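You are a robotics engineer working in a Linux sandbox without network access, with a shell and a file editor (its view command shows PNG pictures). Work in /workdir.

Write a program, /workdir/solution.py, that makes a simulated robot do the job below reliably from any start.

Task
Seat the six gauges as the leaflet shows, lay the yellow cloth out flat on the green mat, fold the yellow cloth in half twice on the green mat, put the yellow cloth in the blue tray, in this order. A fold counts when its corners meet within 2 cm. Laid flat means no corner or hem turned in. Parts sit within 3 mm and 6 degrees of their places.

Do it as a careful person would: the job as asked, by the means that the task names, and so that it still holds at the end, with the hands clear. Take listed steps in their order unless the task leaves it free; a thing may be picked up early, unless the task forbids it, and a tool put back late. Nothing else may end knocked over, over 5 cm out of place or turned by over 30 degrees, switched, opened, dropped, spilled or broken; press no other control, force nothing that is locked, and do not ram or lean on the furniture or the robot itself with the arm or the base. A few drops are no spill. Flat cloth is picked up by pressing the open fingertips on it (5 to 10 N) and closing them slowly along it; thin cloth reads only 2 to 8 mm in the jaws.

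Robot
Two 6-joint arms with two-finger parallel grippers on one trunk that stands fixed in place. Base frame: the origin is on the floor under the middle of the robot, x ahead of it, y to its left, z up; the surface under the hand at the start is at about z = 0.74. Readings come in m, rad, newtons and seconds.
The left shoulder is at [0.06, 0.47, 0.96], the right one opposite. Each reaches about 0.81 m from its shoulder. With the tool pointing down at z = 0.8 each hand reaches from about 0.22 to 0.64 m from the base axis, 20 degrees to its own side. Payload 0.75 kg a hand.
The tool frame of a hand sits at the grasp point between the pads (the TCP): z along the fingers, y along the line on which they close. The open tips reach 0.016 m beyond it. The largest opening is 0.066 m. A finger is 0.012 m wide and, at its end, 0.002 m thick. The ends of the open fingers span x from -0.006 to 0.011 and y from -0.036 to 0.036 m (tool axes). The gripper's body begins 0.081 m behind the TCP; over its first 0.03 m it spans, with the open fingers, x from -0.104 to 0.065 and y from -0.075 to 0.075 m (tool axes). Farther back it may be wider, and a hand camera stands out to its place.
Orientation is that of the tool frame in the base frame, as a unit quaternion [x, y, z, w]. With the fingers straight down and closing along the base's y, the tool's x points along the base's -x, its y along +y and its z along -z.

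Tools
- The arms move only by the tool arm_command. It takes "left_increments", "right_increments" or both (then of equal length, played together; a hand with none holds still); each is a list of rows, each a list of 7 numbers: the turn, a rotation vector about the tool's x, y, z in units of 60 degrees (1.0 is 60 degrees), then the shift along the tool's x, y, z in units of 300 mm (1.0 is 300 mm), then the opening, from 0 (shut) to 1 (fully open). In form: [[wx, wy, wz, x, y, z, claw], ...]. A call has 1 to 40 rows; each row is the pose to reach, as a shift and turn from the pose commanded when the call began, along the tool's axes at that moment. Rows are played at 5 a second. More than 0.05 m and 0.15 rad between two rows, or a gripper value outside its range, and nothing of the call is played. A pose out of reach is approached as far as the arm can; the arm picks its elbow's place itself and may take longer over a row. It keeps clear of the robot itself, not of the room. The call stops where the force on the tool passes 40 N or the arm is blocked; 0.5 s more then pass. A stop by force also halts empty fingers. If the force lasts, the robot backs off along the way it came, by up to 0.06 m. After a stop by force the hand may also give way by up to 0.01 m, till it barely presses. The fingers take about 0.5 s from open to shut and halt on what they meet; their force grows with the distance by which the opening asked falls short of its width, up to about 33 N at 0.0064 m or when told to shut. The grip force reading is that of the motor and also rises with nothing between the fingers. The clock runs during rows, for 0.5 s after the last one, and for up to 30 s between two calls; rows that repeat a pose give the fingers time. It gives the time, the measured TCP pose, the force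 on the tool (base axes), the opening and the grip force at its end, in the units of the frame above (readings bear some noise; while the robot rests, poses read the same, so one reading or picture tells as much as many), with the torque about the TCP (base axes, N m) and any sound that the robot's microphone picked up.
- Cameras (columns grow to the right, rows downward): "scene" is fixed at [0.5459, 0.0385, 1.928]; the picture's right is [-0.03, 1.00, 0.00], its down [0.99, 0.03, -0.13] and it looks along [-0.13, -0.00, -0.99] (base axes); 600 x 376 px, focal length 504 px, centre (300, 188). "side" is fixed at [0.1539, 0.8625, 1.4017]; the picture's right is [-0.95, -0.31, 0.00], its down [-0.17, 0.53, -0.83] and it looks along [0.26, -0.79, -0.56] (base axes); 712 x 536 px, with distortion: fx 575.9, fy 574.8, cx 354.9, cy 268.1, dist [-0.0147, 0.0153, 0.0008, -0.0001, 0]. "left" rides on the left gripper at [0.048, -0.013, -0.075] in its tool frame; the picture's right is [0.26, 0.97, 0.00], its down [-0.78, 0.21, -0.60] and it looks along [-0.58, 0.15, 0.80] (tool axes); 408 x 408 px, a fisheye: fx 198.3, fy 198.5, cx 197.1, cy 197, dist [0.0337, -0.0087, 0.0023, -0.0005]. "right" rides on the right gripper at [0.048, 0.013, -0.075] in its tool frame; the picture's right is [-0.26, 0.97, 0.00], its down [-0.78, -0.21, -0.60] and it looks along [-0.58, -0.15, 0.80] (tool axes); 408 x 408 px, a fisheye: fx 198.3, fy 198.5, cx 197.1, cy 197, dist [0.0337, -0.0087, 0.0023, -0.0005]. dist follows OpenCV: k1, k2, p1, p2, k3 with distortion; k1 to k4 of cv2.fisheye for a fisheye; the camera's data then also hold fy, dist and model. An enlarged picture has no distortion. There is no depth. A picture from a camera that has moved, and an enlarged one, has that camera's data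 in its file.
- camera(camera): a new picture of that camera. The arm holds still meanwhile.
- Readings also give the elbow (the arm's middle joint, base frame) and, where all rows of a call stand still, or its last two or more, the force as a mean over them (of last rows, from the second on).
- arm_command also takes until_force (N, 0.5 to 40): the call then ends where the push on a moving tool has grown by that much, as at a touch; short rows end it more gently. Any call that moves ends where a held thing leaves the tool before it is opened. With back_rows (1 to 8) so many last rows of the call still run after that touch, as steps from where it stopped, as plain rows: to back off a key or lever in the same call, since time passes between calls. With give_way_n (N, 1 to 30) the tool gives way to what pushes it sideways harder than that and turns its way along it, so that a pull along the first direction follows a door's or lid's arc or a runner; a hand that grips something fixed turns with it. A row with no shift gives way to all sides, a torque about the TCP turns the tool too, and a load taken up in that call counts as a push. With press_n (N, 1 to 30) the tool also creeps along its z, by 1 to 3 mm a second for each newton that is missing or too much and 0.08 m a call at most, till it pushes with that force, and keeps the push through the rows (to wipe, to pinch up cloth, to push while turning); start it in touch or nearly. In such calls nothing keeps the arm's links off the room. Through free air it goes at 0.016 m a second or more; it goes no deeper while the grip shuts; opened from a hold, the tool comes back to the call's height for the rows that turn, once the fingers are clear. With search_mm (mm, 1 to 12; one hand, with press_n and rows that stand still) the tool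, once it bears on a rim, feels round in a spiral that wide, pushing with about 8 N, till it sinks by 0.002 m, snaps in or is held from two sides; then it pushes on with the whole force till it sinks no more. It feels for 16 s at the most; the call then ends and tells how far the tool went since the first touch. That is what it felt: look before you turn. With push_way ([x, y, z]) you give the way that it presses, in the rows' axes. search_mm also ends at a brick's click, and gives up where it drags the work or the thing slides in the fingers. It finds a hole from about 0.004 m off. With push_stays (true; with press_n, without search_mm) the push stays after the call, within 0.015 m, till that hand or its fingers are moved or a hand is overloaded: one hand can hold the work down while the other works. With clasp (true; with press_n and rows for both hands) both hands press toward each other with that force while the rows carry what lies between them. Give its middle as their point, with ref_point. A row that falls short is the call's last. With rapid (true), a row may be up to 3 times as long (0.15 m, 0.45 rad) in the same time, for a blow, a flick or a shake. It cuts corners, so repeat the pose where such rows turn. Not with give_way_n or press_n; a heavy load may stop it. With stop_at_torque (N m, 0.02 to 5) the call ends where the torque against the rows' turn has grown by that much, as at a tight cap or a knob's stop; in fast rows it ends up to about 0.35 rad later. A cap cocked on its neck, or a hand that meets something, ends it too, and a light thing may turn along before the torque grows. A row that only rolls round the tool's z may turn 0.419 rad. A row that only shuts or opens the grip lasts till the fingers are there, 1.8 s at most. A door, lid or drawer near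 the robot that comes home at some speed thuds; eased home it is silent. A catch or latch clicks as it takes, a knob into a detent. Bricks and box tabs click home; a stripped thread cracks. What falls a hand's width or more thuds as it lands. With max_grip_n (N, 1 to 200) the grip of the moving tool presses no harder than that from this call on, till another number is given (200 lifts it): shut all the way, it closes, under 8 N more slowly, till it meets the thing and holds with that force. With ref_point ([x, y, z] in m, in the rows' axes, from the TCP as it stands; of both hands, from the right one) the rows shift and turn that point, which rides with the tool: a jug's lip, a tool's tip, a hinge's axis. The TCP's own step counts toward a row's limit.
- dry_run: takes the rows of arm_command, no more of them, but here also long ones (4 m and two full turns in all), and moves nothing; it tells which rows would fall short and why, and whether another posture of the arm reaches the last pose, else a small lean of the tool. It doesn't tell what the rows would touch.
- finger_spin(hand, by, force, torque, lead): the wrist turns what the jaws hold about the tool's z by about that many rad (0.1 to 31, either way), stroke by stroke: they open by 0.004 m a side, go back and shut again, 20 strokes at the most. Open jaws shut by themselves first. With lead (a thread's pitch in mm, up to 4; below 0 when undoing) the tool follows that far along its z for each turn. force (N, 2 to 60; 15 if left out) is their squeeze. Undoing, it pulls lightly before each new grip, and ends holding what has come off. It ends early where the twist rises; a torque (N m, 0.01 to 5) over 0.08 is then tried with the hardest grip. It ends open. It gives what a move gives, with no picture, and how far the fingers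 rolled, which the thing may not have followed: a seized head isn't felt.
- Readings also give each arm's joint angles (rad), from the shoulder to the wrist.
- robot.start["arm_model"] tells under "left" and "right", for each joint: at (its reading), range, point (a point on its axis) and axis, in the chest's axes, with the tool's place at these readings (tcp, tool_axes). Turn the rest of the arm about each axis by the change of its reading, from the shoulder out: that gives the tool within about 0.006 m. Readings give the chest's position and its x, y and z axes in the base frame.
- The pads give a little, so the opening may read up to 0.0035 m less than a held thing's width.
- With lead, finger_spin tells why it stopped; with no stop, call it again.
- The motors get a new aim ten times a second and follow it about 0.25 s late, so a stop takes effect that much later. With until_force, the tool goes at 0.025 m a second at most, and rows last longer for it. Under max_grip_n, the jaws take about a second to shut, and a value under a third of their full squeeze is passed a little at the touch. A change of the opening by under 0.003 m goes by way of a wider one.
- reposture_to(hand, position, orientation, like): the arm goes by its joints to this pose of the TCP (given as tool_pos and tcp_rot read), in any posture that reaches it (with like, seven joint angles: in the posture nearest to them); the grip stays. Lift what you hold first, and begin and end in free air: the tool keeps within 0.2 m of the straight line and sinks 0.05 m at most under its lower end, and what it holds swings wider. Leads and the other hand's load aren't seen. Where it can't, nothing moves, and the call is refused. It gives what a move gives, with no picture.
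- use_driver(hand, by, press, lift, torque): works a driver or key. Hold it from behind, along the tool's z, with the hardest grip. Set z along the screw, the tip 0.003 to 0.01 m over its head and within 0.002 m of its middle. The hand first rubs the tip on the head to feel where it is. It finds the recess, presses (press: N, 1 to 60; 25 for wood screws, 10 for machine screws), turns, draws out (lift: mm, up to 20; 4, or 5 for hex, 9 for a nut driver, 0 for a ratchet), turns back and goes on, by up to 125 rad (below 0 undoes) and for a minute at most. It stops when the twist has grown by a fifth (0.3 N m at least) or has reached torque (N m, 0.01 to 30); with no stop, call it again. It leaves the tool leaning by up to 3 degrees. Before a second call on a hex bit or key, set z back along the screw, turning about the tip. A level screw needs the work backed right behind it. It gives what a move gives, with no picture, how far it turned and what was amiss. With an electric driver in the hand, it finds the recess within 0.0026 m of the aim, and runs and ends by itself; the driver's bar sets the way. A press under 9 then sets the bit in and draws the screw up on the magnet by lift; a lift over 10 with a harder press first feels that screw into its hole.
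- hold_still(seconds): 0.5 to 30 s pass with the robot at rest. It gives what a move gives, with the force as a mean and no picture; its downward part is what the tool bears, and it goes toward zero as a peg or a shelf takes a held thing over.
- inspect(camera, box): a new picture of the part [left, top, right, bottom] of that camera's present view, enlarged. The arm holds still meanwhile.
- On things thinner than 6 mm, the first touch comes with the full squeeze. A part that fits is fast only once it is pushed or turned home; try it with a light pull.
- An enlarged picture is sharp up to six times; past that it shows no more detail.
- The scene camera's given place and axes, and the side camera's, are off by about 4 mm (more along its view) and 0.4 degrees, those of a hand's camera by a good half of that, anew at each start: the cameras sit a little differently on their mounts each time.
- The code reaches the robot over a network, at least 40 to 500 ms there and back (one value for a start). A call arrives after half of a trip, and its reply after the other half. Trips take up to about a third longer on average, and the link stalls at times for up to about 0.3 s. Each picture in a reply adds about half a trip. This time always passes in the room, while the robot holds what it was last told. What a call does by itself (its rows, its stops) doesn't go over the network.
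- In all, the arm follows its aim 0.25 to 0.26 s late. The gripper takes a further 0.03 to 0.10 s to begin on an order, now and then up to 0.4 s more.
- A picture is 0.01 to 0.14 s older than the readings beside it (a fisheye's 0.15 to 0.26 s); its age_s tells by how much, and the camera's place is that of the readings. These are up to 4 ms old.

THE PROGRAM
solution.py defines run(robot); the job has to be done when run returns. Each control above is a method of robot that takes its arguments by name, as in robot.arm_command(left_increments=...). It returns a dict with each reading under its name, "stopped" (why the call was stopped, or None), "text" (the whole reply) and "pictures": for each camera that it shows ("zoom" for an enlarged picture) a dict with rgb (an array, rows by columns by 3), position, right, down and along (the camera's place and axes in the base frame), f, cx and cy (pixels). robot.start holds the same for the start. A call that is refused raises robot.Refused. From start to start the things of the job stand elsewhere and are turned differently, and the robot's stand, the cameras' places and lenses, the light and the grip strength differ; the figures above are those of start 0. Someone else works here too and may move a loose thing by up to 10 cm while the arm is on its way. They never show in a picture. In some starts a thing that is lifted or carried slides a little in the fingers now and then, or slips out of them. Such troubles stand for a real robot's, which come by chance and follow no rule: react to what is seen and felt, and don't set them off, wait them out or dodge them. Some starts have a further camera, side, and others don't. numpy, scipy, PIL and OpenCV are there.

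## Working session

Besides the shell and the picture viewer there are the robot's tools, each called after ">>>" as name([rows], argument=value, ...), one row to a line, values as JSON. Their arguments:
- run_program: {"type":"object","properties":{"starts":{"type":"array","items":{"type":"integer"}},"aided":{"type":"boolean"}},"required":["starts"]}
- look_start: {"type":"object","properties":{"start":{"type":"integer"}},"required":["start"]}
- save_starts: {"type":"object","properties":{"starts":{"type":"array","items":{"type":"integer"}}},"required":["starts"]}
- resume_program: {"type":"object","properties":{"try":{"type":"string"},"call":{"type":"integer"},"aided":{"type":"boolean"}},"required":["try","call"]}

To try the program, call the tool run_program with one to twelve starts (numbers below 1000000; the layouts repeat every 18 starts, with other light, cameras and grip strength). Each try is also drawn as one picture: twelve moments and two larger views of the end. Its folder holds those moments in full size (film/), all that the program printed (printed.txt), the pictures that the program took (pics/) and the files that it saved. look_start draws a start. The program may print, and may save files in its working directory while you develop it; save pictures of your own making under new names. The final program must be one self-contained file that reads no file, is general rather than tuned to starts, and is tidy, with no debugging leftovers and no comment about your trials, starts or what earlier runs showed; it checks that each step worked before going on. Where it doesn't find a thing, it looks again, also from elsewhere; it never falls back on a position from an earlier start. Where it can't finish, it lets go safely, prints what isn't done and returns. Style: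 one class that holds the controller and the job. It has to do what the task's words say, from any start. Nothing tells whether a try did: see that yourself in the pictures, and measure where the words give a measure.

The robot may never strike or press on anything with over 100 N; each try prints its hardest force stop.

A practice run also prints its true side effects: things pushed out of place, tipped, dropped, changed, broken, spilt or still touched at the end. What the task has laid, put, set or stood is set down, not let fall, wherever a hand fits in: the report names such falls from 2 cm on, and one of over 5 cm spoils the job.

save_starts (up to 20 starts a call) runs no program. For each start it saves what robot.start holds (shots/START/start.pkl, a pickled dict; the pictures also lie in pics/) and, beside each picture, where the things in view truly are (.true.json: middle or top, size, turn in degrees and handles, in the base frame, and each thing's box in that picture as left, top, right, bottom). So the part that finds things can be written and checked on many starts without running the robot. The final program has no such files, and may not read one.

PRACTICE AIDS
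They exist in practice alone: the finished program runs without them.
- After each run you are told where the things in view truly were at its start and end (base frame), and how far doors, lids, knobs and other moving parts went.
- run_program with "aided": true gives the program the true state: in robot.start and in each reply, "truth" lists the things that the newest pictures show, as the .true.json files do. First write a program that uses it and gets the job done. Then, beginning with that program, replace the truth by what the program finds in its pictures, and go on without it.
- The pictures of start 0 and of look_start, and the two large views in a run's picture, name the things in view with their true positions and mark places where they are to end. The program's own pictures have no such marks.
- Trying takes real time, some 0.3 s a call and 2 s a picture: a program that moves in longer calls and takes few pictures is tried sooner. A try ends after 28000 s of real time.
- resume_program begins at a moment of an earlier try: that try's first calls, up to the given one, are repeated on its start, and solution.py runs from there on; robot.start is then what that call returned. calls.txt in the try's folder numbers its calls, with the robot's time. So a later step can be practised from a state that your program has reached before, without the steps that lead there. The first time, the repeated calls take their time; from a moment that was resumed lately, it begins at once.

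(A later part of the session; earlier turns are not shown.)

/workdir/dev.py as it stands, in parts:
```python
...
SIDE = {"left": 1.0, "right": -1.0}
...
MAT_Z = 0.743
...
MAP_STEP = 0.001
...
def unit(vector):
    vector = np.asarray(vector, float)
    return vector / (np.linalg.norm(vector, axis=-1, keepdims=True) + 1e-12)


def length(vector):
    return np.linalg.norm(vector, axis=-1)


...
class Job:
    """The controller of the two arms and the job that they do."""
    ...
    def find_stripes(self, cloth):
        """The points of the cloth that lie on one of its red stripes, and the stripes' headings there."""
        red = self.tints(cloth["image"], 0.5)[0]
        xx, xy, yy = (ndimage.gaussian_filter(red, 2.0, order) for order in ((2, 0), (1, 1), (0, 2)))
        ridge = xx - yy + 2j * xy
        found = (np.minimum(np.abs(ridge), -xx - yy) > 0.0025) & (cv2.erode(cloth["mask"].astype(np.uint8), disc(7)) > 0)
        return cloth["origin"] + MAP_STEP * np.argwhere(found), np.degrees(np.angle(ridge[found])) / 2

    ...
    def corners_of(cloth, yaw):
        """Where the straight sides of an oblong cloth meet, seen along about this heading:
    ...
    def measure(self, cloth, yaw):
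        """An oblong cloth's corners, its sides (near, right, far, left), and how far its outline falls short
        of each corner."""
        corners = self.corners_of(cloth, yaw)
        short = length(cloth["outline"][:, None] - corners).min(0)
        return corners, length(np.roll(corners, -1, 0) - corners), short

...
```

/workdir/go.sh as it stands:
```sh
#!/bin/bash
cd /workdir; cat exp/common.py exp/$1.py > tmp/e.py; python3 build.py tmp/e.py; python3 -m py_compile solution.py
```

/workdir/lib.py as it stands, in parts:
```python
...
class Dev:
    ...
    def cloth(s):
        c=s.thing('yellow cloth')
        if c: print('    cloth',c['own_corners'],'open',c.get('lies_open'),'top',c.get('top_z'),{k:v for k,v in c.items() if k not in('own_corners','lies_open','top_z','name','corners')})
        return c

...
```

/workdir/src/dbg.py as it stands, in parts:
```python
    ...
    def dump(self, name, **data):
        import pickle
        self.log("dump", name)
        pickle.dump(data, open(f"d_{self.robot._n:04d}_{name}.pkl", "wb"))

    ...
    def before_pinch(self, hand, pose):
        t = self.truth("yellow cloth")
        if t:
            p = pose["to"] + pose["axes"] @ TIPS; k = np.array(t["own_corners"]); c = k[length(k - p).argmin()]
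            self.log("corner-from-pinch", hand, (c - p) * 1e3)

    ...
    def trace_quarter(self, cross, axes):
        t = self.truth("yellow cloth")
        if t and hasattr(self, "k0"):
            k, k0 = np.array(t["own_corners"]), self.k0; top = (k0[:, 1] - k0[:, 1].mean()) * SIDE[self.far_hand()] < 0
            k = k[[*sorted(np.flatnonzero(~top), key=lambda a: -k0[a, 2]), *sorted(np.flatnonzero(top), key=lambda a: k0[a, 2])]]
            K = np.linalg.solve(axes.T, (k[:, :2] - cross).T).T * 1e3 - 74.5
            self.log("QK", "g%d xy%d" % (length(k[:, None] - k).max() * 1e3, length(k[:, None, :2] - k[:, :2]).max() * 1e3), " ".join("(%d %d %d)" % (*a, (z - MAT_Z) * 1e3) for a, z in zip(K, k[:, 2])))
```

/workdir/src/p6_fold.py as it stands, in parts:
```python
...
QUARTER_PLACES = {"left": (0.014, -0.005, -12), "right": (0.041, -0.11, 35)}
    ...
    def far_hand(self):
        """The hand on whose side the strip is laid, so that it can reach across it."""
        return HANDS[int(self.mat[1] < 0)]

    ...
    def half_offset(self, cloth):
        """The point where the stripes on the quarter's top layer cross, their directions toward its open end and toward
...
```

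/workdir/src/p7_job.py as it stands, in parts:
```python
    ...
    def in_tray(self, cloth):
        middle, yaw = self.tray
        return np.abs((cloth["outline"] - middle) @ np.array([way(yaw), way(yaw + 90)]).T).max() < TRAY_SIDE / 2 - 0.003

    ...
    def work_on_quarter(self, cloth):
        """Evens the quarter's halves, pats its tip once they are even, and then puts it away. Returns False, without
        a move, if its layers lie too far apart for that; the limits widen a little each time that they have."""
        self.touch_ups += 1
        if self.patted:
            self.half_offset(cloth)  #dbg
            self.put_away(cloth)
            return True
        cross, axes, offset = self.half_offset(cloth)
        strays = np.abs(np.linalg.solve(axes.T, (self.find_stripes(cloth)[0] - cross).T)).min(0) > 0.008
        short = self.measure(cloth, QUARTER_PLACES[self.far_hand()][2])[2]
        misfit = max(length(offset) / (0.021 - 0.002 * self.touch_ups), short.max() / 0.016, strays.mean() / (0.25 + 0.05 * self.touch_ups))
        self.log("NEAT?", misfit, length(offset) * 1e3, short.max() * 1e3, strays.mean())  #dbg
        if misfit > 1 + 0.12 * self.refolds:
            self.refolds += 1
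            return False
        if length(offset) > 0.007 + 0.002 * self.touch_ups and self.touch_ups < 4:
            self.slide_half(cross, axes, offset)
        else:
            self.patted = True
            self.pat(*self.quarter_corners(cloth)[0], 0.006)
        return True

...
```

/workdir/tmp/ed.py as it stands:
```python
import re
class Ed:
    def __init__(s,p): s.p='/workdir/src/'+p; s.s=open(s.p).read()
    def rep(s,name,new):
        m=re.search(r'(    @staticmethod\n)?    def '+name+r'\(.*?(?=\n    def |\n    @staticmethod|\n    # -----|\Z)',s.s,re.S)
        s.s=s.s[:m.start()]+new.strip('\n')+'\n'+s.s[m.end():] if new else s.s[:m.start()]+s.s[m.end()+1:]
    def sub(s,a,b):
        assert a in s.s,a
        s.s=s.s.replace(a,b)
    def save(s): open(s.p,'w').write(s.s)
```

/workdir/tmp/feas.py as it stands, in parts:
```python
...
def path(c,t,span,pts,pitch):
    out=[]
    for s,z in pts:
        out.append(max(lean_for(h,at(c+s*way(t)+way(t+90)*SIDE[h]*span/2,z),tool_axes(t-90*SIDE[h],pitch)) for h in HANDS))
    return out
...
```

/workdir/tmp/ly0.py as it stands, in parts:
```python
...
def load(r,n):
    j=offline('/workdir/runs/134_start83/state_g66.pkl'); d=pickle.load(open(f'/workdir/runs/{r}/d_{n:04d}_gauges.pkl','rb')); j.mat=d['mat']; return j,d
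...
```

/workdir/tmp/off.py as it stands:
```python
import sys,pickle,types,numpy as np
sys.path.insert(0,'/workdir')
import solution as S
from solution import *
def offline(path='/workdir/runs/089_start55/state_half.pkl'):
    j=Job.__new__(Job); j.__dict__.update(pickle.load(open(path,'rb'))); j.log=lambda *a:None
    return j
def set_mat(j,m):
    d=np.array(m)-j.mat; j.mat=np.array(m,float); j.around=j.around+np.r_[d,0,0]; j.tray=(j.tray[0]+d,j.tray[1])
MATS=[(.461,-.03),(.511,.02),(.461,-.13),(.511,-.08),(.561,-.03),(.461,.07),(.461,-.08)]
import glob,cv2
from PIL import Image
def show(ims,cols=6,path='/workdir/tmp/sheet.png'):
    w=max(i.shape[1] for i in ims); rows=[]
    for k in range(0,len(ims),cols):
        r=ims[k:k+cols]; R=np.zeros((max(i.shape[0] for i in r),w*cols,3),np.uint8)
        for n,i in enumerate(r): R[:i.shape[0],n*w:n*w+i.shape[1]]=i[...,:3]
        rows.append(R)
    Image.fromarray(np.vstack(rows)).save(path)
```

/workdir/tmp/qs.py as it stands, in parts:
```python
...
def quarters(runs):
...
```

```bash
cd /workdir; cat tmp/fl2.py | head -30; python3 tmp/fl2.py 162 98 100 | tail -30
```

```text
import sys; sys.path.insert(0,'/workdir/tmp')
from off import *
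ims=[]
for s in sys.argv[2:]:
    k=0
    for f in sorted(glob.glob(f'/workdir/runs/{sys.argv[1]}_start{s}/d_*_cloth.pkl')):
        d=pickle.load(open(f,'rb')); c=d['cloth']
        if c['area']/.09>0.88 and k<5:
            k+=1; im=cv2.resize(c['image'],None,fx=.75,fy=.75,interpolation=cv2.INTER_AREA).copy(); cv2.putText(im,f"{s} c{f[-14:-10]} {c['area']/.09:.3f} {d['truth']['lies_open'] if d['truth'] else ''}",(3,12),0,.42,(255,255,255)); ims.append(im)
show(ims,5)
```

View /workdir/tmp/sheet.png

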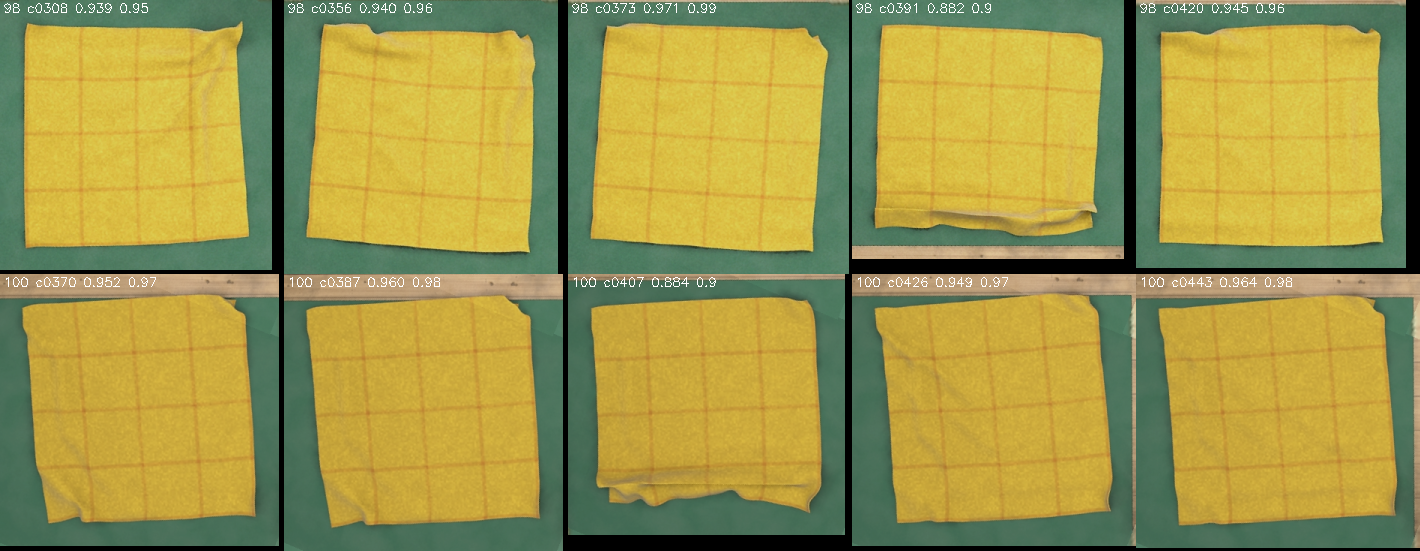

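```bash
cd /workdir; cat > tmp/fl3.py <<'E'
import sys; sys.path.insert(0,'/workdir/tmp')
from off import *
ims=[]
for f in sorted(glob.glob('/workdir/runs/1[356][478 2]_start*/d_*_cloth.pkl')):
    d=pickle.load(open(f,'rb')); c=d['cloth']
    if c['area']/.09>0.91 and d['truth']:
        k=Job.corners_of(c,0); short=length(c['outline'][:,None]-k).min(0); T=np.array(d['truth']['own_corners'])
        for i in np.flatnonzero(short>0.012):
            cell=((k[i]-c['origin'])/MAP_STEP); M=np.array([[3,0,100-3*(cell[1]-15*np.sign(cell[1]-150))],[0,3,100-3*(cell[0]-15*np.sign(cell[0]-150))]],float)
            im=cv2.warpAffine(c['image'],M,(200,200),flags=cv2.INTER_CUBIC); t=T[length(T[:,:2]-k[i]).argmin()]; tc=(t[:2]-c['origin'])/MAP_STEP
            cv2.circle(im,tuple((M@[tc[1],tc[0],1]).astype(int).tolist()),3,(255,0,0),-1); cv2.circle(im,tuple((M@[cell[1],cell[0],1]).astype(int).tolist()),2,(255,255,255),-1)
            cv2.putText(im,f"{f.split('/')[3].replace('_start','/')} c{f[-13:-10]} i{i}",(3,12),0,.42,(255,255,255)); cv2.putText(im,f"s{short[i]*1e3:.0f} z{(t[2]-MAT_Z)*1e3:.0f}",(3,192),0,.45,(255,255,255)); ims.append(im)
print(len(ims)); show(ims[-63:],9)
E
python3 tmp/fl3.py
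```

```text
66
```

View /workdir/tmp/sheet.png

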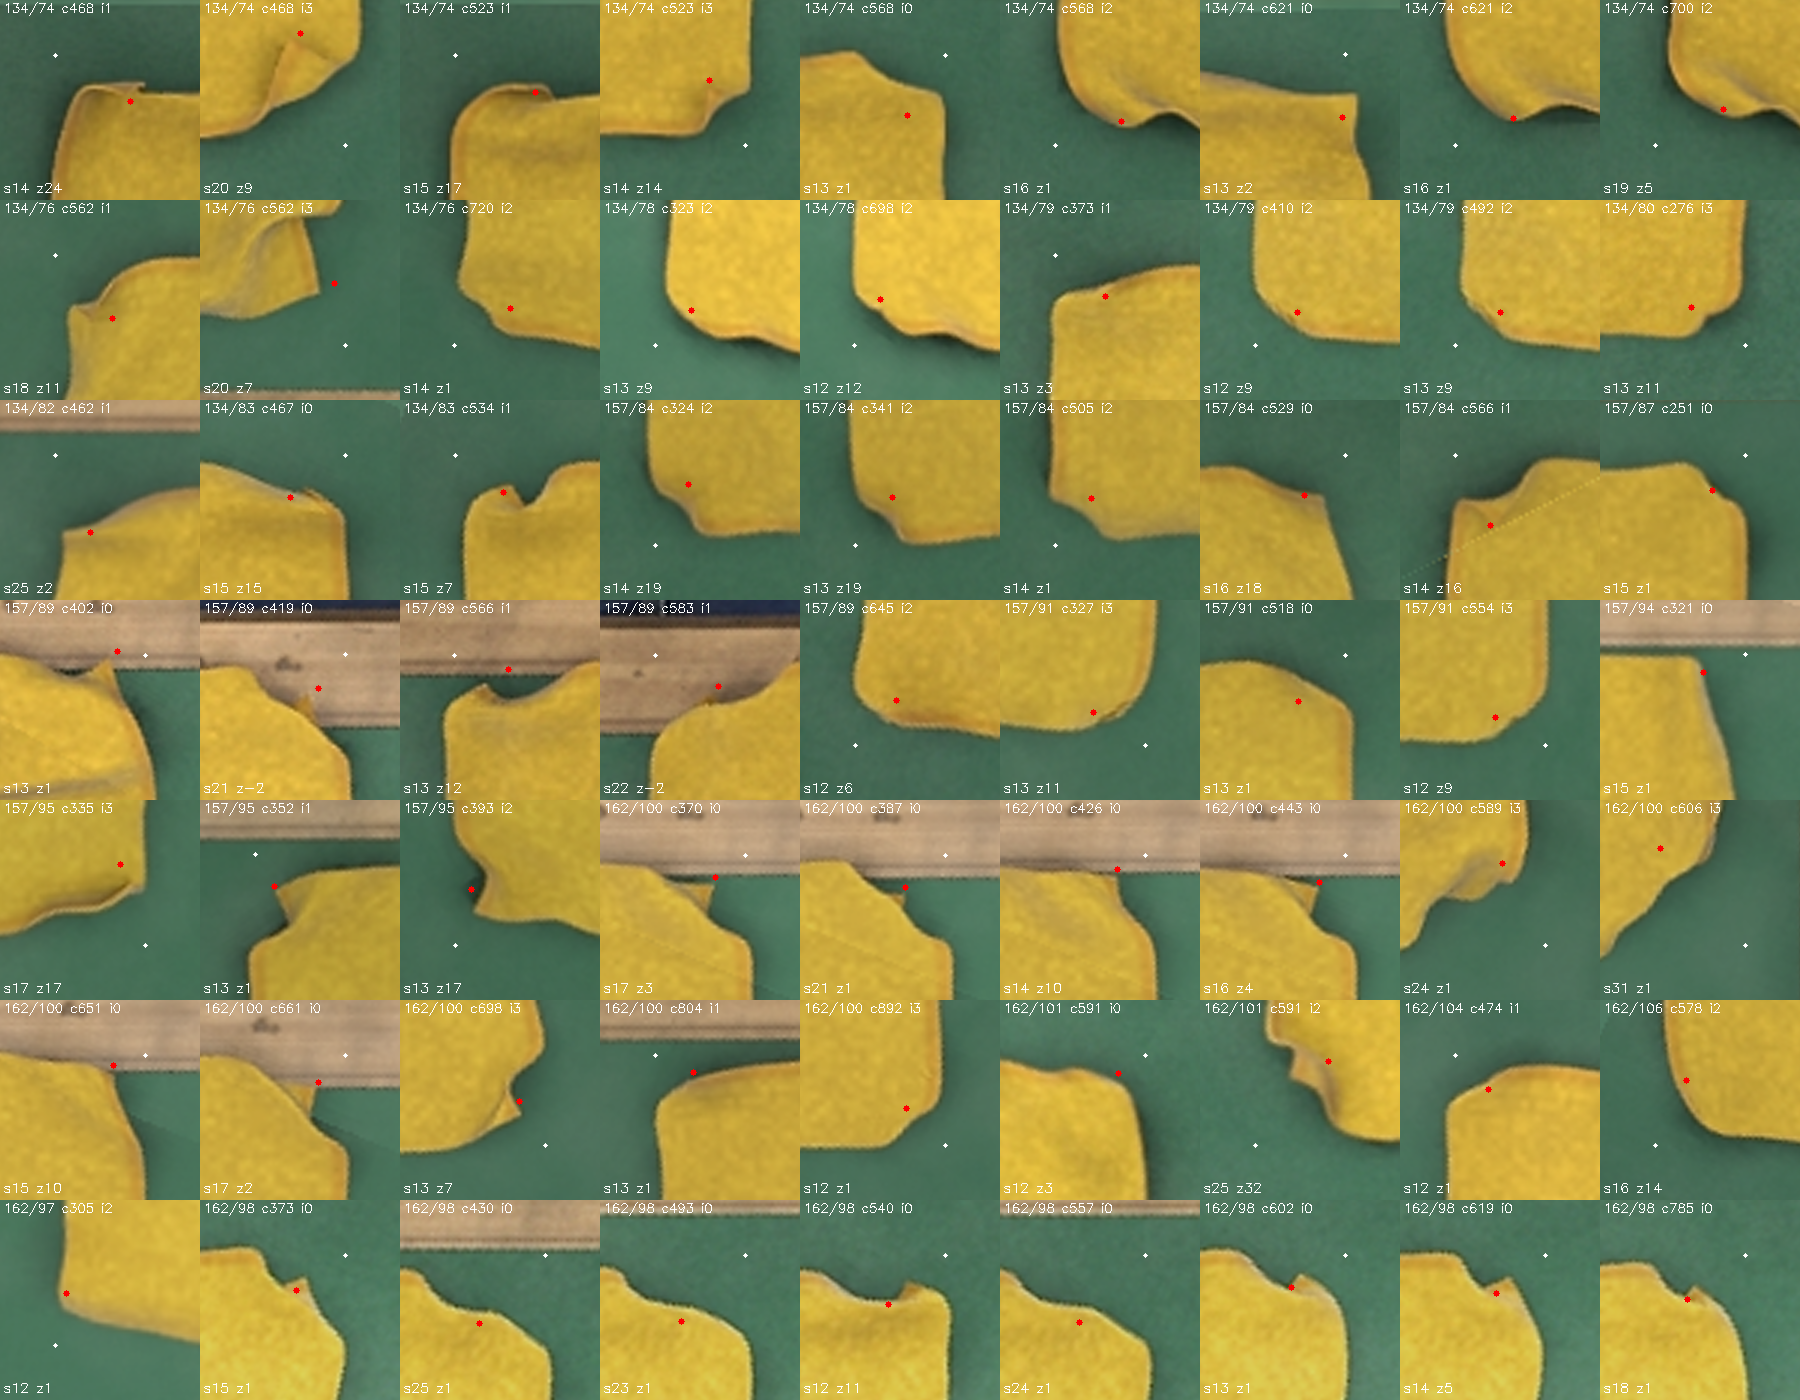

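```bash
cd /workdir; cp -r src src_bak_1500; cat tmp/off.py; cat tmp/qn2.py; grep -n "QUARTER_PLACES" src/*.py | cut -c1-160; cat src/init.txt; grep -n "TABLE_Z\b.*=\|^MAT_Z\|^TIPS\|^TIP_" src/*.py; python3 - <<'E'
import pickle,glob
for f in sorted(glob.glob('runs/162_start99/d_*cloth.pkl'))[-1:]:
    print(pickle.load(open(f,'rb'))['truth'])
E
```

```text
import sys,pickle,types,numpy as np
sys.path.insert(0,'/workdir')
import solution as S
from solution import *
def offline(path='/workdir/runs/089_start55/state_half.pkl'):
    j=Job.__new__(Job); j.__dict__.update(pickle.load(open(path,'rb'))); j.log=lambda *a:None
    return j
def set_mat(j,m):
    d=np.array(m)-j.mat; j.mat=np.array(m,float); j.around=j.around+np.r_[d,0,0]; j.tray=(j.tray[0]+d,j.tray[1])
MATS=[(.461,-.03),(.511,.02),(.461,-.13),(.511,-.08),(.561,-.03),(.461,.07),(.461,-.08)]
import glob,cv2
from PIL import Image
def show(ims,cols=6,path='/workdir/tmp/sheet.png'):
    w=max(i.shape[1] for i in ims); rows=[]
    for k in range(0,len(ims),cols):
        r=ims[k:k+cols]; R=np.zeros((max(i.shape[0] for i in r),w*cols,3),np.uint8)
        for n,i in enumerate(r): R[:i.shape[0],n*w:n*w+i.shape[1]]=i[...,:3]
        rows.append(R)
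    Image.fromarray(np.vstack(rows)).save(path)
import sys; sys.path.insert(0,'/workdir/tmp')
from off import *
from qs import quarters,tile
for name,j,c,k,gap in quarters(range(int(sys.argv[1]),int(sys.argv[2])+1)):
    if j.in_tray(c) or j.touch_ups>0: continue
    j.trace_quarter=lambda *a:None
    try: cross,axes,off=j.half_offset(c)
    except Trouble as e: print(name,e); continue
    pts,hd=j.find_stripes(c); q=np.linalg.solve(axes.T,(pts-cross).T)
    stray=(np.abs(q).min(0)>0.008).mean()
    kk=np.linalg.solve(axes.T,(k[np.argsort(k[:,2])][:,:2]-cross).T).T
    tr=(kk[:2].mean(0)-kk[2:].mean(0))*1e3
    cor,sides,short=j.measure(c,QUARTER_PLACES[j.far_hand()][2])
    print(name[:3],name[9:],j.far_hand()[0],'gap',round(gap*1e3),'off',(off*1e3).round().astype(int),'true',tr.round().astype(int),'stray',round(stray,2),'short',round(short.max()*1e3),'a',round(c['area']/.09,3))
src/p6_fold.py:11:QUARTER_PLACES = {"left": (0.014, -0.005, -12), "right": (0.041, -0.11, 35)}
src/p6_fold.py:176:        ahead, y, facing = QUARTER_PLACES[far]
src/p6_fold.py:196:        corners = self.corners_of(cloth, QUARTER_PLACES[far][2])
src/p6_fold.py:210:        corners = self.corners_of(cloth, QUARTER_PLACES[far][2])
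src/p7_job.py:17:        corners, sides, short = self.measure(cloth, QUARTER_PLACES[self.far_hand()][2])
src/p7_job.py:46:        short = self.measure(cloth, QUARTER_PLACES[self.far_hand()][2])[2]
        self.scene_pose = self.mat = self.mat_yaw = self.mat_mask = self.map = None
        self.stand = self.overhead = self.outlines = self.held = None
        self.places, self.toppled, self.seated, self.missed = {}, {}, [], []
        self.tray = self.around = None
        self.tried, self.shares = [], []
        self.drawn_in = self.slipped = self.patted = False
        self.folds = self.touch_ups = self.refolds = self.setbacks = 0
        self.stripe_bias = np.zeros(2)
        self.mishaps = Trouble, robot.Refused, np.linalg.LinAlgError
src/p0_head.py:19:TABLE_Z = 0.74
src/p0_head.py:20:MAT_Z = 0.743
src/p0_head.py:28:TIP_LENGTH = 0.016
src/p0_head.py:29:TIP_CORNER = 0.008
src/p0_head.py:30:TIPS = np.array([0.002, 0.0, TIP_LENGTH])
src/p4_gauges.py:189:                place, score = self.find_gauge(pictures, gauge, at(middle, TABLE_Z), reach, step=MAP_STEP, avoid=taken)
{'name': 'yellow cloth', 'centre': [0.598, -0.362, 0.75], 'corners': [[0.521, -0.431, 0.745], [0.662, -0.439, 0.751], [0.676, -0.304, 0.747], [0.529, -0.286, 0.759]], 'top_z': 0.772, 'own_corners': [[0.667, -0.296, 0.745], [0.677, -0.309, 0.751], [0.676, -0.304, 0.747], [0.673, -0.311, 0.746]], 'lies_open': 0.26}
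```

```bash
cd /workdir; python3 - <<'E'
import sys; sys.path.insert(0,'tmp')
from ed import Ed
e=Ed('p6_fold.py')
e.rep('quarter_corners','''    def quarter_facing(self, cloth):
        """About which way the twice folded cloth's open end points: as it is folded, or as it is turned on its way to the tray."""
        far = self.far_hand()
        return self.tray[1] + 90 * (far == "right") if self.in_tray(cloth) else QUARTER_PLACES[far][2]

    def quarter_corners(self, cloth):
        """The twice folded cloth's tip, where its four own corners meet, and the corner after it clockwise, nearer the tray;
        each with its outward direction."""
        corners = self.corners_of(cloth, self.quarter_facing(cloth))
        return [(corners[index], unit(corners[index] - corners[index - 2])) for index in ((3, 2) if self.far_hand() == "left" else (2, 1))]
''')
e.sub('corners = self.corners_of(cloth, QUARTER_PLACES[far][2])\n        ahead','corners = self.corners_of(cloth, self.quarter_facing(cloth))\n        ahead')
e.save()
e=Ed('p7_job.py')
e.sub('corners, sides, short = self.measure(cloth, QUARTER_PLACES[self.far_hand()][2])','corners, sides, short = self.measure(cloth, self.quarter_facing(cloth))')
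e.sub('short = self.measure(cloth, QUARTER_PLACES[self.far_hand()][2])[2]','short = self.measure(cloth, self.quarter_facing(cloth))[2]')
e.save()
E
./go.sh e68; cat > tmp/qn3.py <<'E'
import sys; sys.path.insert(0,'/workdir/tmp')
from off import *
from qs import quarters,tile
ims=[]
for name,j,c,k,gap in quarters(range(int(sys.argv[1]),int(sys.argv[2])+1)):
    if not j.in_tray(c): continue
    j.trace_quarter=lambda *a:None
    im=c['image'].copy()
    try: cross,axes,off=j.half_offset(c)
    except Trouble as e: print(name,e); continue
    pts,hd=j.find_stripes(c); q=np.linalg.solve(axes.T,(pts-cross).T)
    stray=(np.abs(q).min(0)>0.008).mean()
    kk=np.linalg.solve(axes.T,(k[np.argsort(k[:,2])][:,:2]-cross).T).T
    tr=(kk[:2].mean(0)-kk[2:].mean(0))*1e3
    cor,sides,short=j.measure(c,j.quarter_facing(c))
    print(name[:3],name[9:],j.far_hand()[0],'gap',round(gap*1e3),'off',(off*1e3).round().astype(int),'true',tr.round().astype(int),'stray',round(stray,2),'short',round(short.max()*1e3),'K',' '.join('(%d %d %d)'%(*(a*1e3-74.5),(z-MAT_Z)*1e3) for a,z in zip(kk,np.sort(k[:,2]))))
    px=lambda p:tuple(((p[:2]-c['origin'])/MAP_STEP)[::-1].astype(int).tolist())
    for p in k: cv2.circle(im,px(p),2,(255,0,0),-1)
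    cv2.line(im,px(cross),px(cross+.05*axes[0]),(0,0,255)); cv2.line(im,px(cross),px(cross+.05*axes[1]),(0,255,255))
    im=cv2.resize(im,None,fx=1.3,fy=1.3); cv2.putText(im,name[:3]+name[9:]+' g%d'%(gap*1e3),(3,12),0,.45,(255,255,255)); ims.append(im)
show(ims,6)
E
python3 tmp/qn3.py 133 162
```

```text
134 72c696 r gap 17 off [  6 -12] true [-6 -8] stray 0.1 short 11 K (11 -10 2) (0 -9 3) (13 0 5) (8 -3 7)
134 73c530 l gap 24 off [ 0 21] true [-2 -7] stray 0.26 short 19 K (-4 0 2) (-12 3 2) (-8 21 7) (-4 -2 12)
134 74c802 r gap 39 off [ 24 -10] true [ 4 -7] stray 0.04 short 13 K (-8 4 2) (2 -33 6) (-12 -10 15) (-2 -5 20)
134 75c370 r gap 19 off [  8 -12] true [-8 -9] stray 0.03 short 19 K (-9 -20 2) (-5 -18 4) (1 -6 8) (0 -14 10)
134 77c334 l gap 30 off [-13 -10] true [-7 17] stray 0.57 short 11 K (-9 -14 2) (-1 -19 9) (2 -26 13) (1 -42 15)
134 77c525 l gap 27 off [-5 10] true [3 9] stray 0.18 short 9 K (-8 8 2) (2 6 7) (4 4 9) (-17 -7 19)
134 78c829 r gap 24 off [26 14] true [-3 -4] stray 0.05 short 11 K (-18 -1 2) (-1 -2 2) (-2 -6 15) (-12 10 19)
134 80c417 r gap 26 off [23 -7] true [11 -8] stray 0.06 short 11 K (6 -26 2) (4 -8 2) (-2 -2 6) (-7 -17 9)
134 81c380 r gap 14 off [17 -5] true [ 5 -8] stray 0.08 short 8 K (3 -11 3) (1 -9 6) (-5 -5 8) (1 0 9)
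134 83c720 r gap 30 off [22 12] true [ -8 -12] stray 0.1 short 7 K (1 -3 2) (-21 -5 5) (-1 -3 7) (-2 17 11)
157 84c688 l gap 24 off [ 5 12] true [ 1 -9] stray 0.3 short 11 K (-3 -2 2) (3 -6 4) (1 11 4) (-3 -2 22)
157 86c495 l gap 11 off [-3 -1] true [-2 -3] stray 0.29 short 9 K (-5 -10 2) (-14 -4 2) (-7 0 3) (-8 -7 6)
157 87c395 r gap 14 off [14 -2] true [-3  0] stray 0.0 short 3 K (-2 -8 2) (7 -5 3) (6 -8 11) (5 -6 13)
157 89c757 r gap 24 off [29 -1] true [-11  -1] stray 0.29 short 8 K (-12 -6 6) (5 -14 11) (4 -11 15) (9 -6 16)
157 90c451 r gap 19 off [ 1 -1] true [-11   5] stray 0.0 short 5 K (-3 -2 3) (-6 3 3) (6 -1 10) (4 -7 12)
157 91c659 l gap 13 off [-2  1] true [-4 -4] stray 0.0 short 7 K (-2 -4 2) (-8 -16 2) (0 -6 3) (-3 -6 8)
157 92c364 r gap 14 off [24 -3] true [-3 -4] stray 0.18 short 14 K (14 -3 2) (14 -11 2) (22 -3 7) (12 -3 13)
157 93c314 r gap 16 off [16  0] true [-7  2] stray 0.0 short 10 K (-4 0 4) (-5 2 6) (-3 5 8) (7 -5 10)
157 95c616 l gap 39 off [ 19 -13] true [  6 -12] stray 0.11 short 11 K (-5 -4 2) (3 -42 2) (-6 -15 2) (-6 -8 13)
162 102c638 l gap 29 off [ 1 16] true [-13  14] stray 0.16 short 17 K (-16 14 2) (-10 6 8) (0 0 12) (-1 -6 16)
162 103c704 r gap 16 off [20 -6] true [-7  9] stray 0.0 short 8 K (-9 -2 5) (-10 0 7) (-7 -15 9) (0 -5 9)
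162 104c688 l gap 28 off [-2 24] true [-8 12] stray 0.19 short 14 K (-21 13 2) (-8 7 4) (-8 2 10) (-6 -6 16)
162 105c396 r gap 32 off [49 -9] true [22 -8] stray 0.12 short 8 K (18 -19 2) (18 -9 4) (0 -8 11) (-5 -3 15)
162 107c359 r gap 12 off [ 15 -11] true [-8 -3] stray 0.04 short 14 K (-2 -12 2) (-3 -6 3) (7 -5 6) (3 -7 11)
162 99c420 r gap 17 off [34 -5] true [ 2 -7] stray 0.13 short 13 K (14 -9 2) (1 -1 3) (8 0 4) (3 2 8)
```

View /workdir/tmp/sheet.png

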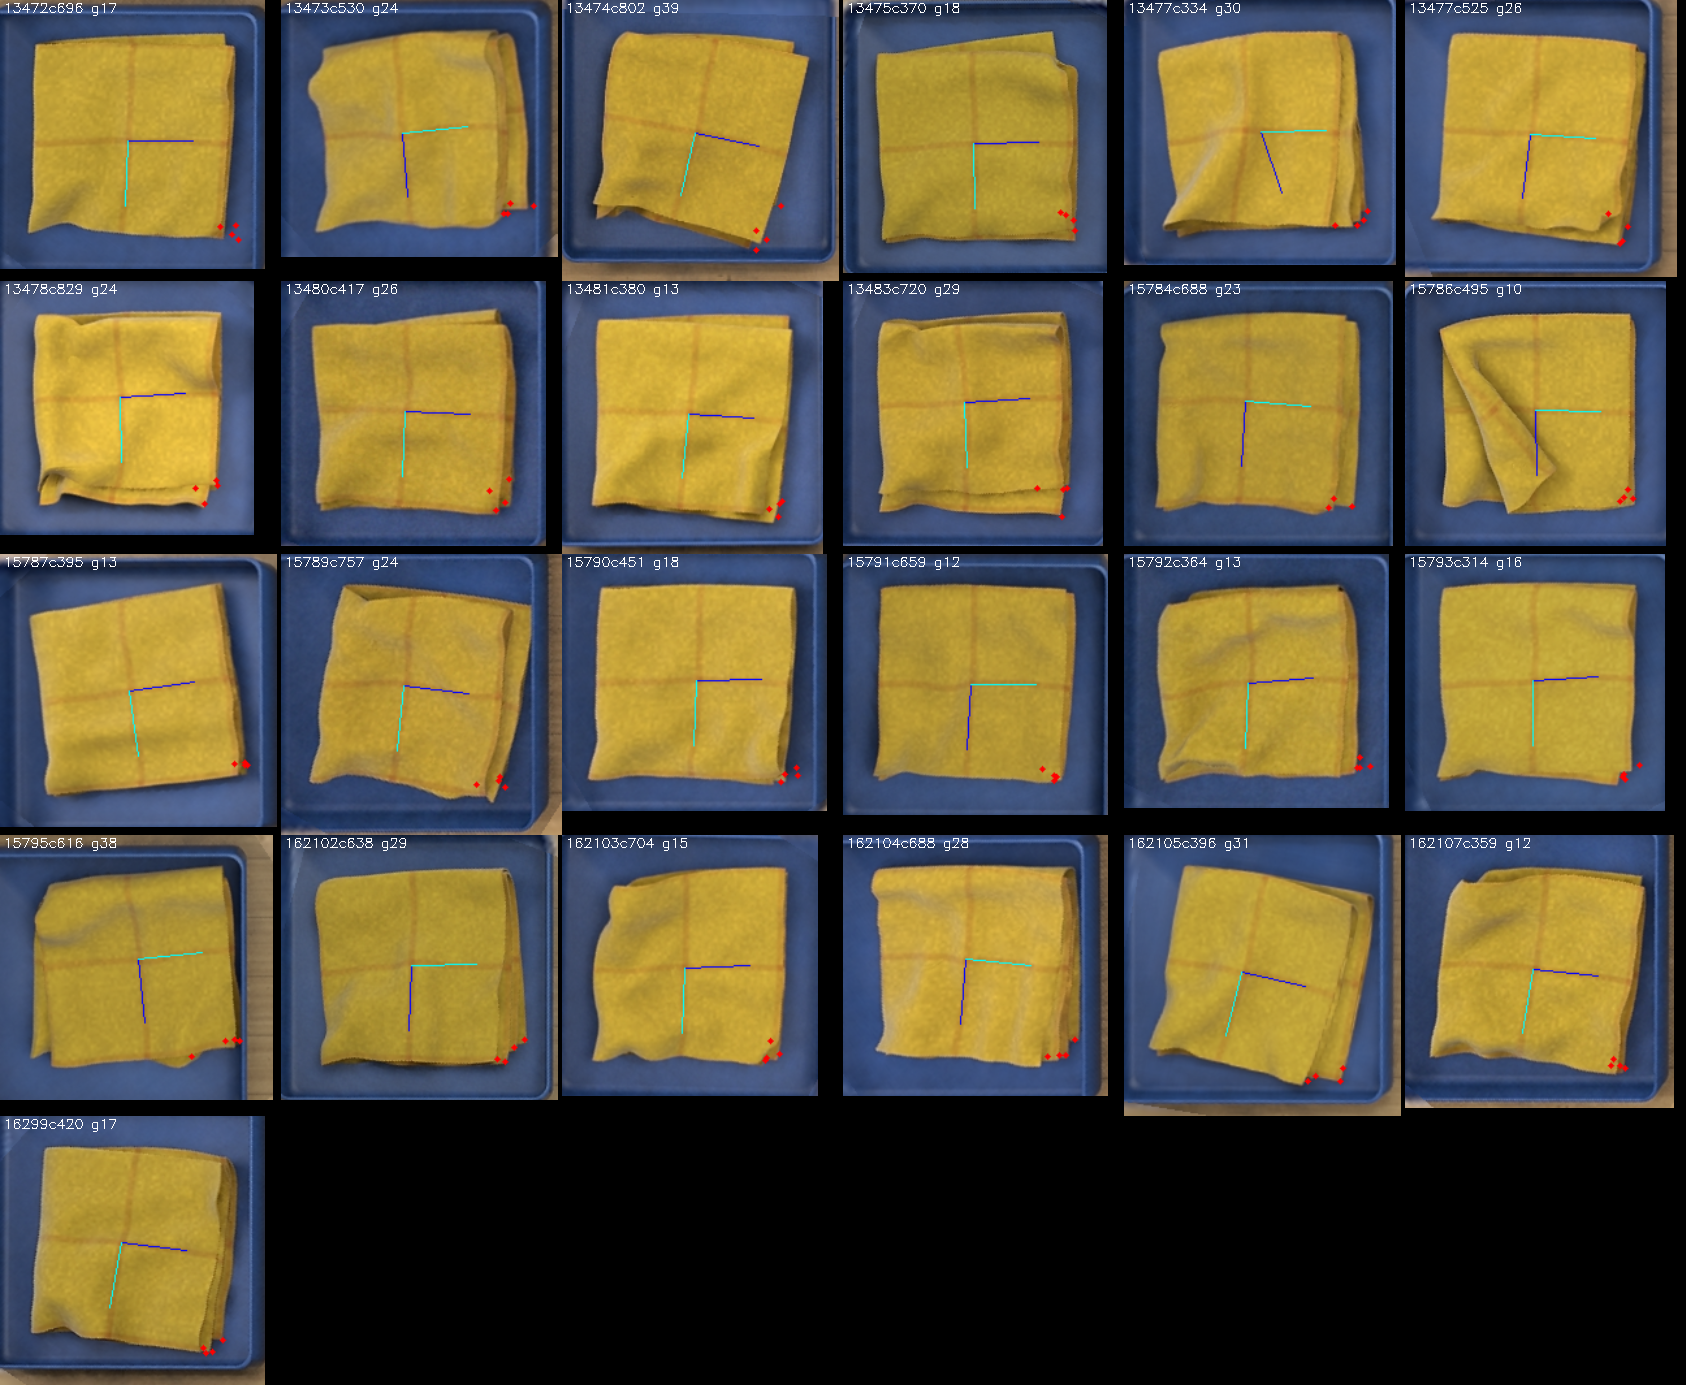

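```bash
cd /workdir; cat tmp/qs.py | head -20; cat > tmp/qn4.py <<'E'
import sys; sys.path.insert(0,'/workdir/tmp')
from off import *
from qs import quarters,tile
prev=None
for name,j,c,k,gap in quarters(range(int(sys.argv[1]),int(sys.argv[2])+1)):
    j.trace_quarter=lambda *a:None
    try: cross,axes,off=j.half_offset(c)
    except Trouble as e: continue
    if not hasattr(j,'k0'): continue
    k0=j.k0; top=(k0[:,1]-k0[:,1].mean())*SIDE[j.far_hand()]<0
    k=k[[*sorted(np.flatnonzero(~top),key=lambda a:-k0[a,2]),*sorted(np.flatnonzero(top),key=lambda a:k0[a,2])]]
    K=np.linalg.solve(axes.T,(k[:,:2]-cross).T).T*1e3-74.5
    o=np.linalg.solve(axes.T,(c['outline']-cross).T)*1e3
    f=[np.median(o[a,(np.abs(o[1-a]-p)<12)&(o[a]*s>0)])*s-74.5 for a,p,s in((0,42,1),(1,42,1),(0,42,-1),(1,42,-1),(0,-42,1),(1,-42,1),(0,-42,-1),(1,-42,-1))]
    line=f"{name[:3]} {name[9:]:8} {j.far_hand()[0]} g{gap*1e3:.0f} true {(K[:2].mean(0)-K[2:].mean(0)).round().astype(int)} off {(off*1e3).round().astype(int)} f {np.round(f).astype(int)} K "+' '.join('(%d %d %d)'%(*a,(z-MAT_Z)*1e3) for a,z in zip(K,k[:,2]))
    if j.in_tray(c): print(prev); print(line); print()
    prev=line
E
python3 tmp/qn4.py 133 162
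```

```text
import sys; sys.path.insert(0,'/workdir/tmp')
from off import *
import re
def quarters(runs):
    out=[]
    for r in sorted(glob.glob('/workdir/runs/*')):
        if int(r.split('/')[-1][:3]) not in runs: continue
        for f in sorted(glob.glob(r+'/d_*_cloth.pkl')):
            d=pickle.load(open(f,'rb')); c=d['cloth']
            if not d['truth'] or not 0.2<c['area']/.09<0.3: continue
            k=np.array(d['truth']['own_corners']); gap=length(k[:,None]-k).max()
            if gap>0.06: continue
            st=glob.glob(r+'/state_n%df*.pkl'%int(f[-14:-10]))
            if st: out.append((f.split('/')[-2]+'c'+f[-13:-10],offline(st[0]),c,k,gap))
    return out
def tile(name,j,c,k,gap,z=1.4):
    im=cv2.resize(c['image'],None,fx=z,fy=z,interpolation=cv2.INTER_CUBIC).copy()
    for p,col in zip(k[np.argsort(k[:,2])],[(255,0,0),(255,0,255),(0,0,255),(0,255,255)]):
        q=(p[:2]-c['origin'])/MAP_STEP*z; cv2.circle(im,(int(q[1]),int(q[0])),2,col,-1)
    cv2.putText(im,f"{name[:3]}/{name[9:]} g{gap*1e3:.0f} a{c['area']/.09:.3f}",(3,12),0,.42,(255,255,255)); return im
157 84c667   l g26 true [-6 10] off [ 5 13] f [  3  15  -4  -9  11   8 -12  -8] K (-8 -2 1) (-7 12 2) (-3 -4 4) (-1 -5 19)
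157 84c688   l g24 true [-1  9] off [ 5 12] f [  3  12  -4 -10   7   9 -16 -11] K (-3 -2 2) (1 11 4) (3 -6 4) (-3 -2 22)

157 86c474   l g13 true [-3  1] off [-7  0] f [ -2   5   2  -1   0   3 -10  -1] K (-14 0 2) (-14 -4 1) (-13 2 4) (-8 -9 6)
157 86c495   l g11 true [-2 -3] off [-3 -1] f [-1 -2  0 -6 -8  0 -6 -4] K (-5 -10 2) (-14 -4 2) (-7 0 3) (-8 -7 6)

157 87c374   r g17 true [-5  4] off [-8  0] f [ 6  3  2 -4  7  3 -2 -5] K (-16 0 1) (-1 -1 1) (-3 -5 10) (-5 -4 9)
157 87c395   r g14 true [-3  0] off [14 -2] f [ 5 -1 -9 -4  4 -5 -9 -7] K (-2 -8 2) (7 -5 3) (5 -6 13) (6 -8 11)

157 89c736   r g25 true [7 2] off [11  3] f [ 10   9  -7  -1  12   6 -12  -2] K (6 -3 9) (-9 -8 2) (-17 -3 9) (1 -12 15)
157 89c757   r g24 true [11 -2] off [29 -1] f [  8   4 -16  -1  17  -6 -19  -3] K (9 -6 16) (5 -14 11) (-12 -6 6) (4 -11 15)

157 90c430   r g15 true [-7  9] off [-8  1] f [-1  6  2 -1 -2  3  1 -4] K (-9 0 2) (-6 2 3) (0 -5 6) (-2 -10 9)
157 90c451   r g19 true [-11   5] off [ 1 -1] f [-4  2 -3 -3 -2 -4  2 -3] K (-3 -2 3) (-6 3 3) (6 -1 10) (4 -7 12)

157 91c638   l g16 true [-2 -4] off [-7 -1] f [-1  3  2 -2 -1  3 -3 -7] K (-4 -18 1) (-6 -2 1) (-2 -4 1) (-3 -8 9)
157 91c659   l g13 true [-4 -4] off [-2  1] f [ -4   0  -1  -7 -10   1   1  -3] K (-8 -16 2) (-2 -4 2) (0 -6 3) (-3 -6 8)

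157 92c342   r g24 true [-13   5] off [-6  3] f [-2  5  1 -4 -2  1  0 -7] K (-23 -2 1) (-13 -11 1) (-6 -9 1) (-3 -15 3)
157 92c364   r g14 true [-3 -4] off [24 -3] f [  9  -2 -14  -4   4 -12  -7  -2] K (14 -3 2) (14 -11 2) (22 -3 7) (12 -3 13)

157 93c293   r g20 true [-8  6] off [-2  8] f [ 2  9 -1 -8  1  3 -2 -5] K (-11 6 2) (-8 6 5) (-5 7 6) (0 -7 9)
157 93c314   r g16 true [-7  2] off [16  0] f [ -1   2 -10  -3   1 -10  -3   0] K (-4 0 4) (-5 2 6) (-3 5 8) (7 -5 10)

157 95c596   l g32 true [  0 -15] off [1 0] f [ 1 10 -3  4  3  2 -7 -2] K (-17 -10 1) (-8 -20 1) (-22 8 2) (-4 -9 17)
157 95c616   l g39 true [  5 -23] off [ 19 -13] f [ -1  -2 -11   9   1   0 -13  -3] K (-6 -15 2) (3 -42 2) (-5 -4 2) (-6 -8 13)

162 102c617  l g17 true [-10   4] off [-8 -2] f [ 2  4  2  0  2  3 -1  0] K (-10 -6 1) (-12 0 6) (-1 -7 11) (-1 -7 15)
162 102c638  l g29 true [-13  14] off [ 1 16] f [  2  13  -3 -15  -2   4  -6  -1] K (-16 14 2) (-10 6 8) (0 0 12) (-1 -6 16)

162 103c684  r g23 true [-5 14] off [-5  2] f [  3   8   1   0   1   0 -11  -5] K (-15 6 3) (-12 1 6) (-11 -15 6) (-6 -4 7)
162 103c704  r g16 true [-7  9] off [20 -6] f [  0  -2 -12  -1   0 -13 -18  -9] K (-9 -2 5) (-10 0 7) (-7 -15 9) (0 -5 9)

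162 104c666  l g21 true [-5 14] off [-5  4] f [  0  10   1  -2  13   8 -19  -8] K (-12 9 1) (-7 4 6) (-5 -6 11) (-5 -7 14)
162 104c688  l g28 true [-8 12] off [-2 24] f [ -1  14  -1 -24 -10   6  -9  -6] K (-21 13 2) (-8 7 4) (-8 2 10) (-6 -6 16)

162 105c375  r g17 true [10  1] off [-4 -7] f [ 3 -2  0  2  7  1 -6  0] K (-3 -6 1) (0 -1 3) (-15 -5 11) (-7 -4 12)
162 105c396  r g32 true [22 -8] off [49 -9] f [ 17  -4 -26   2  13 -22 -15  -2] K (18 -19 2) (18 -9 4) (0 -8 11) (-5 -3 15)

162 107c338  r g16 true [-10  -2] off [ -6 -10] f [ 2 -2  1  5  2 -3 -3  1] K (-15 -9 1) (-11 -5 2) (-4 -4 4) (-1 -6 8)
162 107c359  r g12 true [-8 -3] off [ 15 -11] f [ 3 -4 -9  4  1 -9 -4 -3] K (-2 -12 2) (-3 -6 3) (7 -5 6) (3 -7 11)

162 99c399   r g8 true [-4  2] off [-13   2] f [-2  5  4 -4  0  3  3 -6] K (-5 1 2) (-6 3 1) (-3 3 4) (-1 -1 5)
162 99c420   r g17 true [ 2 -7] off [34 -5] f [ 10   0 -19   1   5  -4 -10  -6] K (1 -1 3) (14 -9 2) (8 0 4) (3 2 8)
```

```bash
cd /workdir; cat > tmp/qn5.py <<'E'
import sys; sys.path.insert(0,'/workdir/tmp')
from off import *
from qs import quarters,tile
R=[]
for name,j,c,k,gap in quarters(range(int(sys.argv[1]),int(sys.argv[2])+1)):
    j.trace_quarter=lambda *a:None
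    if not hasattr(j,'k0') or gap>0.04: continue
    try: cross,axes,off=j.half_offset(c)
    except Trouble as e: continue
    k0=j.k0; top=(k0[:,1]-k0[:,1].mean())*SIDE[j.far_hand()]<0
    k=k[[*sorted(np.flatnonzero(~top),key=lambda a:-k0[a,2]),*sorted(np.flatnonzero(top),key=lambda a:k0[a,2])]]
    K=np.linalg.solve(axes.T,(k[:,:2]-cross).T).T*1e3-74.5
    o=np.linalg.solve(axes.T,(c['outline']-cross).T)*1e3
    f=[np.median(o[a,(np.abs(o[1-a]-p)<12)&(o[a]*s>0)])*s-74.5 for a,p,s in((0,42,1),(1,42,1),(0,42,-1),(1,42,-1),(0,-42,1),(1,-42,1),(0,-42,-1),(1,-42,-1),(0,0,1),(1,0,1),(0,0,-1),(1,0,-1))]
    pts,hd=j.find_stripes(c); q=np.linalg.solve(axes.T,(pts-cross).T); stray=(np.abs(q).min(0)>0.008).mean()
    cor,sides,short=j.measure(c,j.quarter_facing(c))
    R.append(dict(name=name,far=j.far_hand(),tray=j.in_tray(c),K=K,z=(k[:,2]-MAT_Z)*1e3,f=np.array(f),off=off*1e3,gap=gap*1e3,stray=stray,short=short*1e3,area=c['area']/.09,tu=j.touch_ups,pat=j.patted,skew=np.degrees(np.arcsin(axes[0]@axes[1]))))
pickle.dump(R,open('tmp/R.pkl','wb')); print(len(R))
E
python3 tmp/qn5.py 135 162; cat > tmp/qn6.py <<'E'
import pickle,numpy as np,itertools
R=[r for r in pickle.load(open('tmp/R.pkl','rb')) if np.isfinite(r['f']).all()]
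Y=np.array([r['K'][:2].mean(0)-r['K'][2:].mean(0) for r in R]); T=np.array([r['tray'] for r in R]); far=np.array([r['far']=='right' for r in R])
F=np.array([r['f'] for r in R]); O=np.array([r['off'] for r in R]); g=np.array([r['name'].split('c')[0] for r in R])
print(len(R),T.sum(),'sd true',Y.std(0).round(1),'mean',Y.mean(0).round(1),'old err mat',(O-Y)[~T].mean(0).round(1),(O-Y)[~T].std(0).round(1))
X0=np.c_[F,10*(T&far),10*(T&~far)]
for ax in (0,1):
    res=[]
    for n in (1,2,3,4):
        best=[]
        for S in itertools.combinations(range(X0.shape[1]),n):
            X=np.c_[X0[:,S],np.ones(len(R))]; e=np.zeros(len(R))
            for u in set(g):
                m=g==u; w=np.linalg.solve(X[~m].T@X[~m]+1e-3*np.eye(n+1),X[~m].T@Y[~m,ax]); e[m]=X[m]@w-Y[m,ax]
            best.append((np.sqrt((e**2).mean()),S,np.linalg.lstsq(X,Y[:,ax],rcond=None)[0],np.sqrt((e[T]**2).mean())))
        for b in sorted(best,key=lambda b:b[0])[:2]: print(ax,round(b[0],1),b[1],b[2].round(2),'tray',round(b[3],1))
E
python3 tmp/qn6.py
```

```text
63
63 15 sd true [7.9 9.5] mean [-1.6  2.1] old err mat [ 0.2 -0.7] [7.2 7.9]
0 5.9 (0,) [ 0.98 -4.75] tray 6.3
0 6.2 (8,) [ 0.95 -5.72] tray 6.1
0 5.5 (0, 3) [ 0.99  0.38 -3.86] tray 6.2
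0 5.6 (0, 11) [ 1.01  0.44 -3.6 ] tray 6.1
0 5.3 (0, 3, 13) [ 1.04  0.45  0.48 -4.29] tray 5.5
0 5.4 (0, 3, 10) [ 0.77  0.37 -0.32 -4.64] tray 6.0
0 5.1 (0, 2, 3, 12) [ 0.65 -0.55  0.36 -0.72 -3.57] tray 5.1
0 5.2 (0, 3, 8, 13) [ 0.65  0.47  0.44  0.58 -5.02] tray 5.3
1 7.9 (11,) [-1.36 -1.73] tray 7.5
1 7.9 (3,) [-1.01 -0.34] tray 8.4
1 7.2 (3, 13) [-1.17 -1.01  0.25] tray 6.3
1 7.7 (2, 3) [ 0.3  -0.99  0.69] tray 8.0
1 6.8 (2, 3, 13) [ 0.29 -1.14 -0.98  1.21] tray 5.6
1 7.1 (2, 3, 4) [ 0.54 -0.96  0.48 -0.3 ] tray 7.0
1 6.6 (3, 6, 10, 13) [-1.07 -0.79  0.94 -1.03 -0.48] tray 4.5
1 6.6 (2, 3, 6, 13) [ 0.61 -1.05 -0.5  -0.97 -0.88] tray 5.8
```

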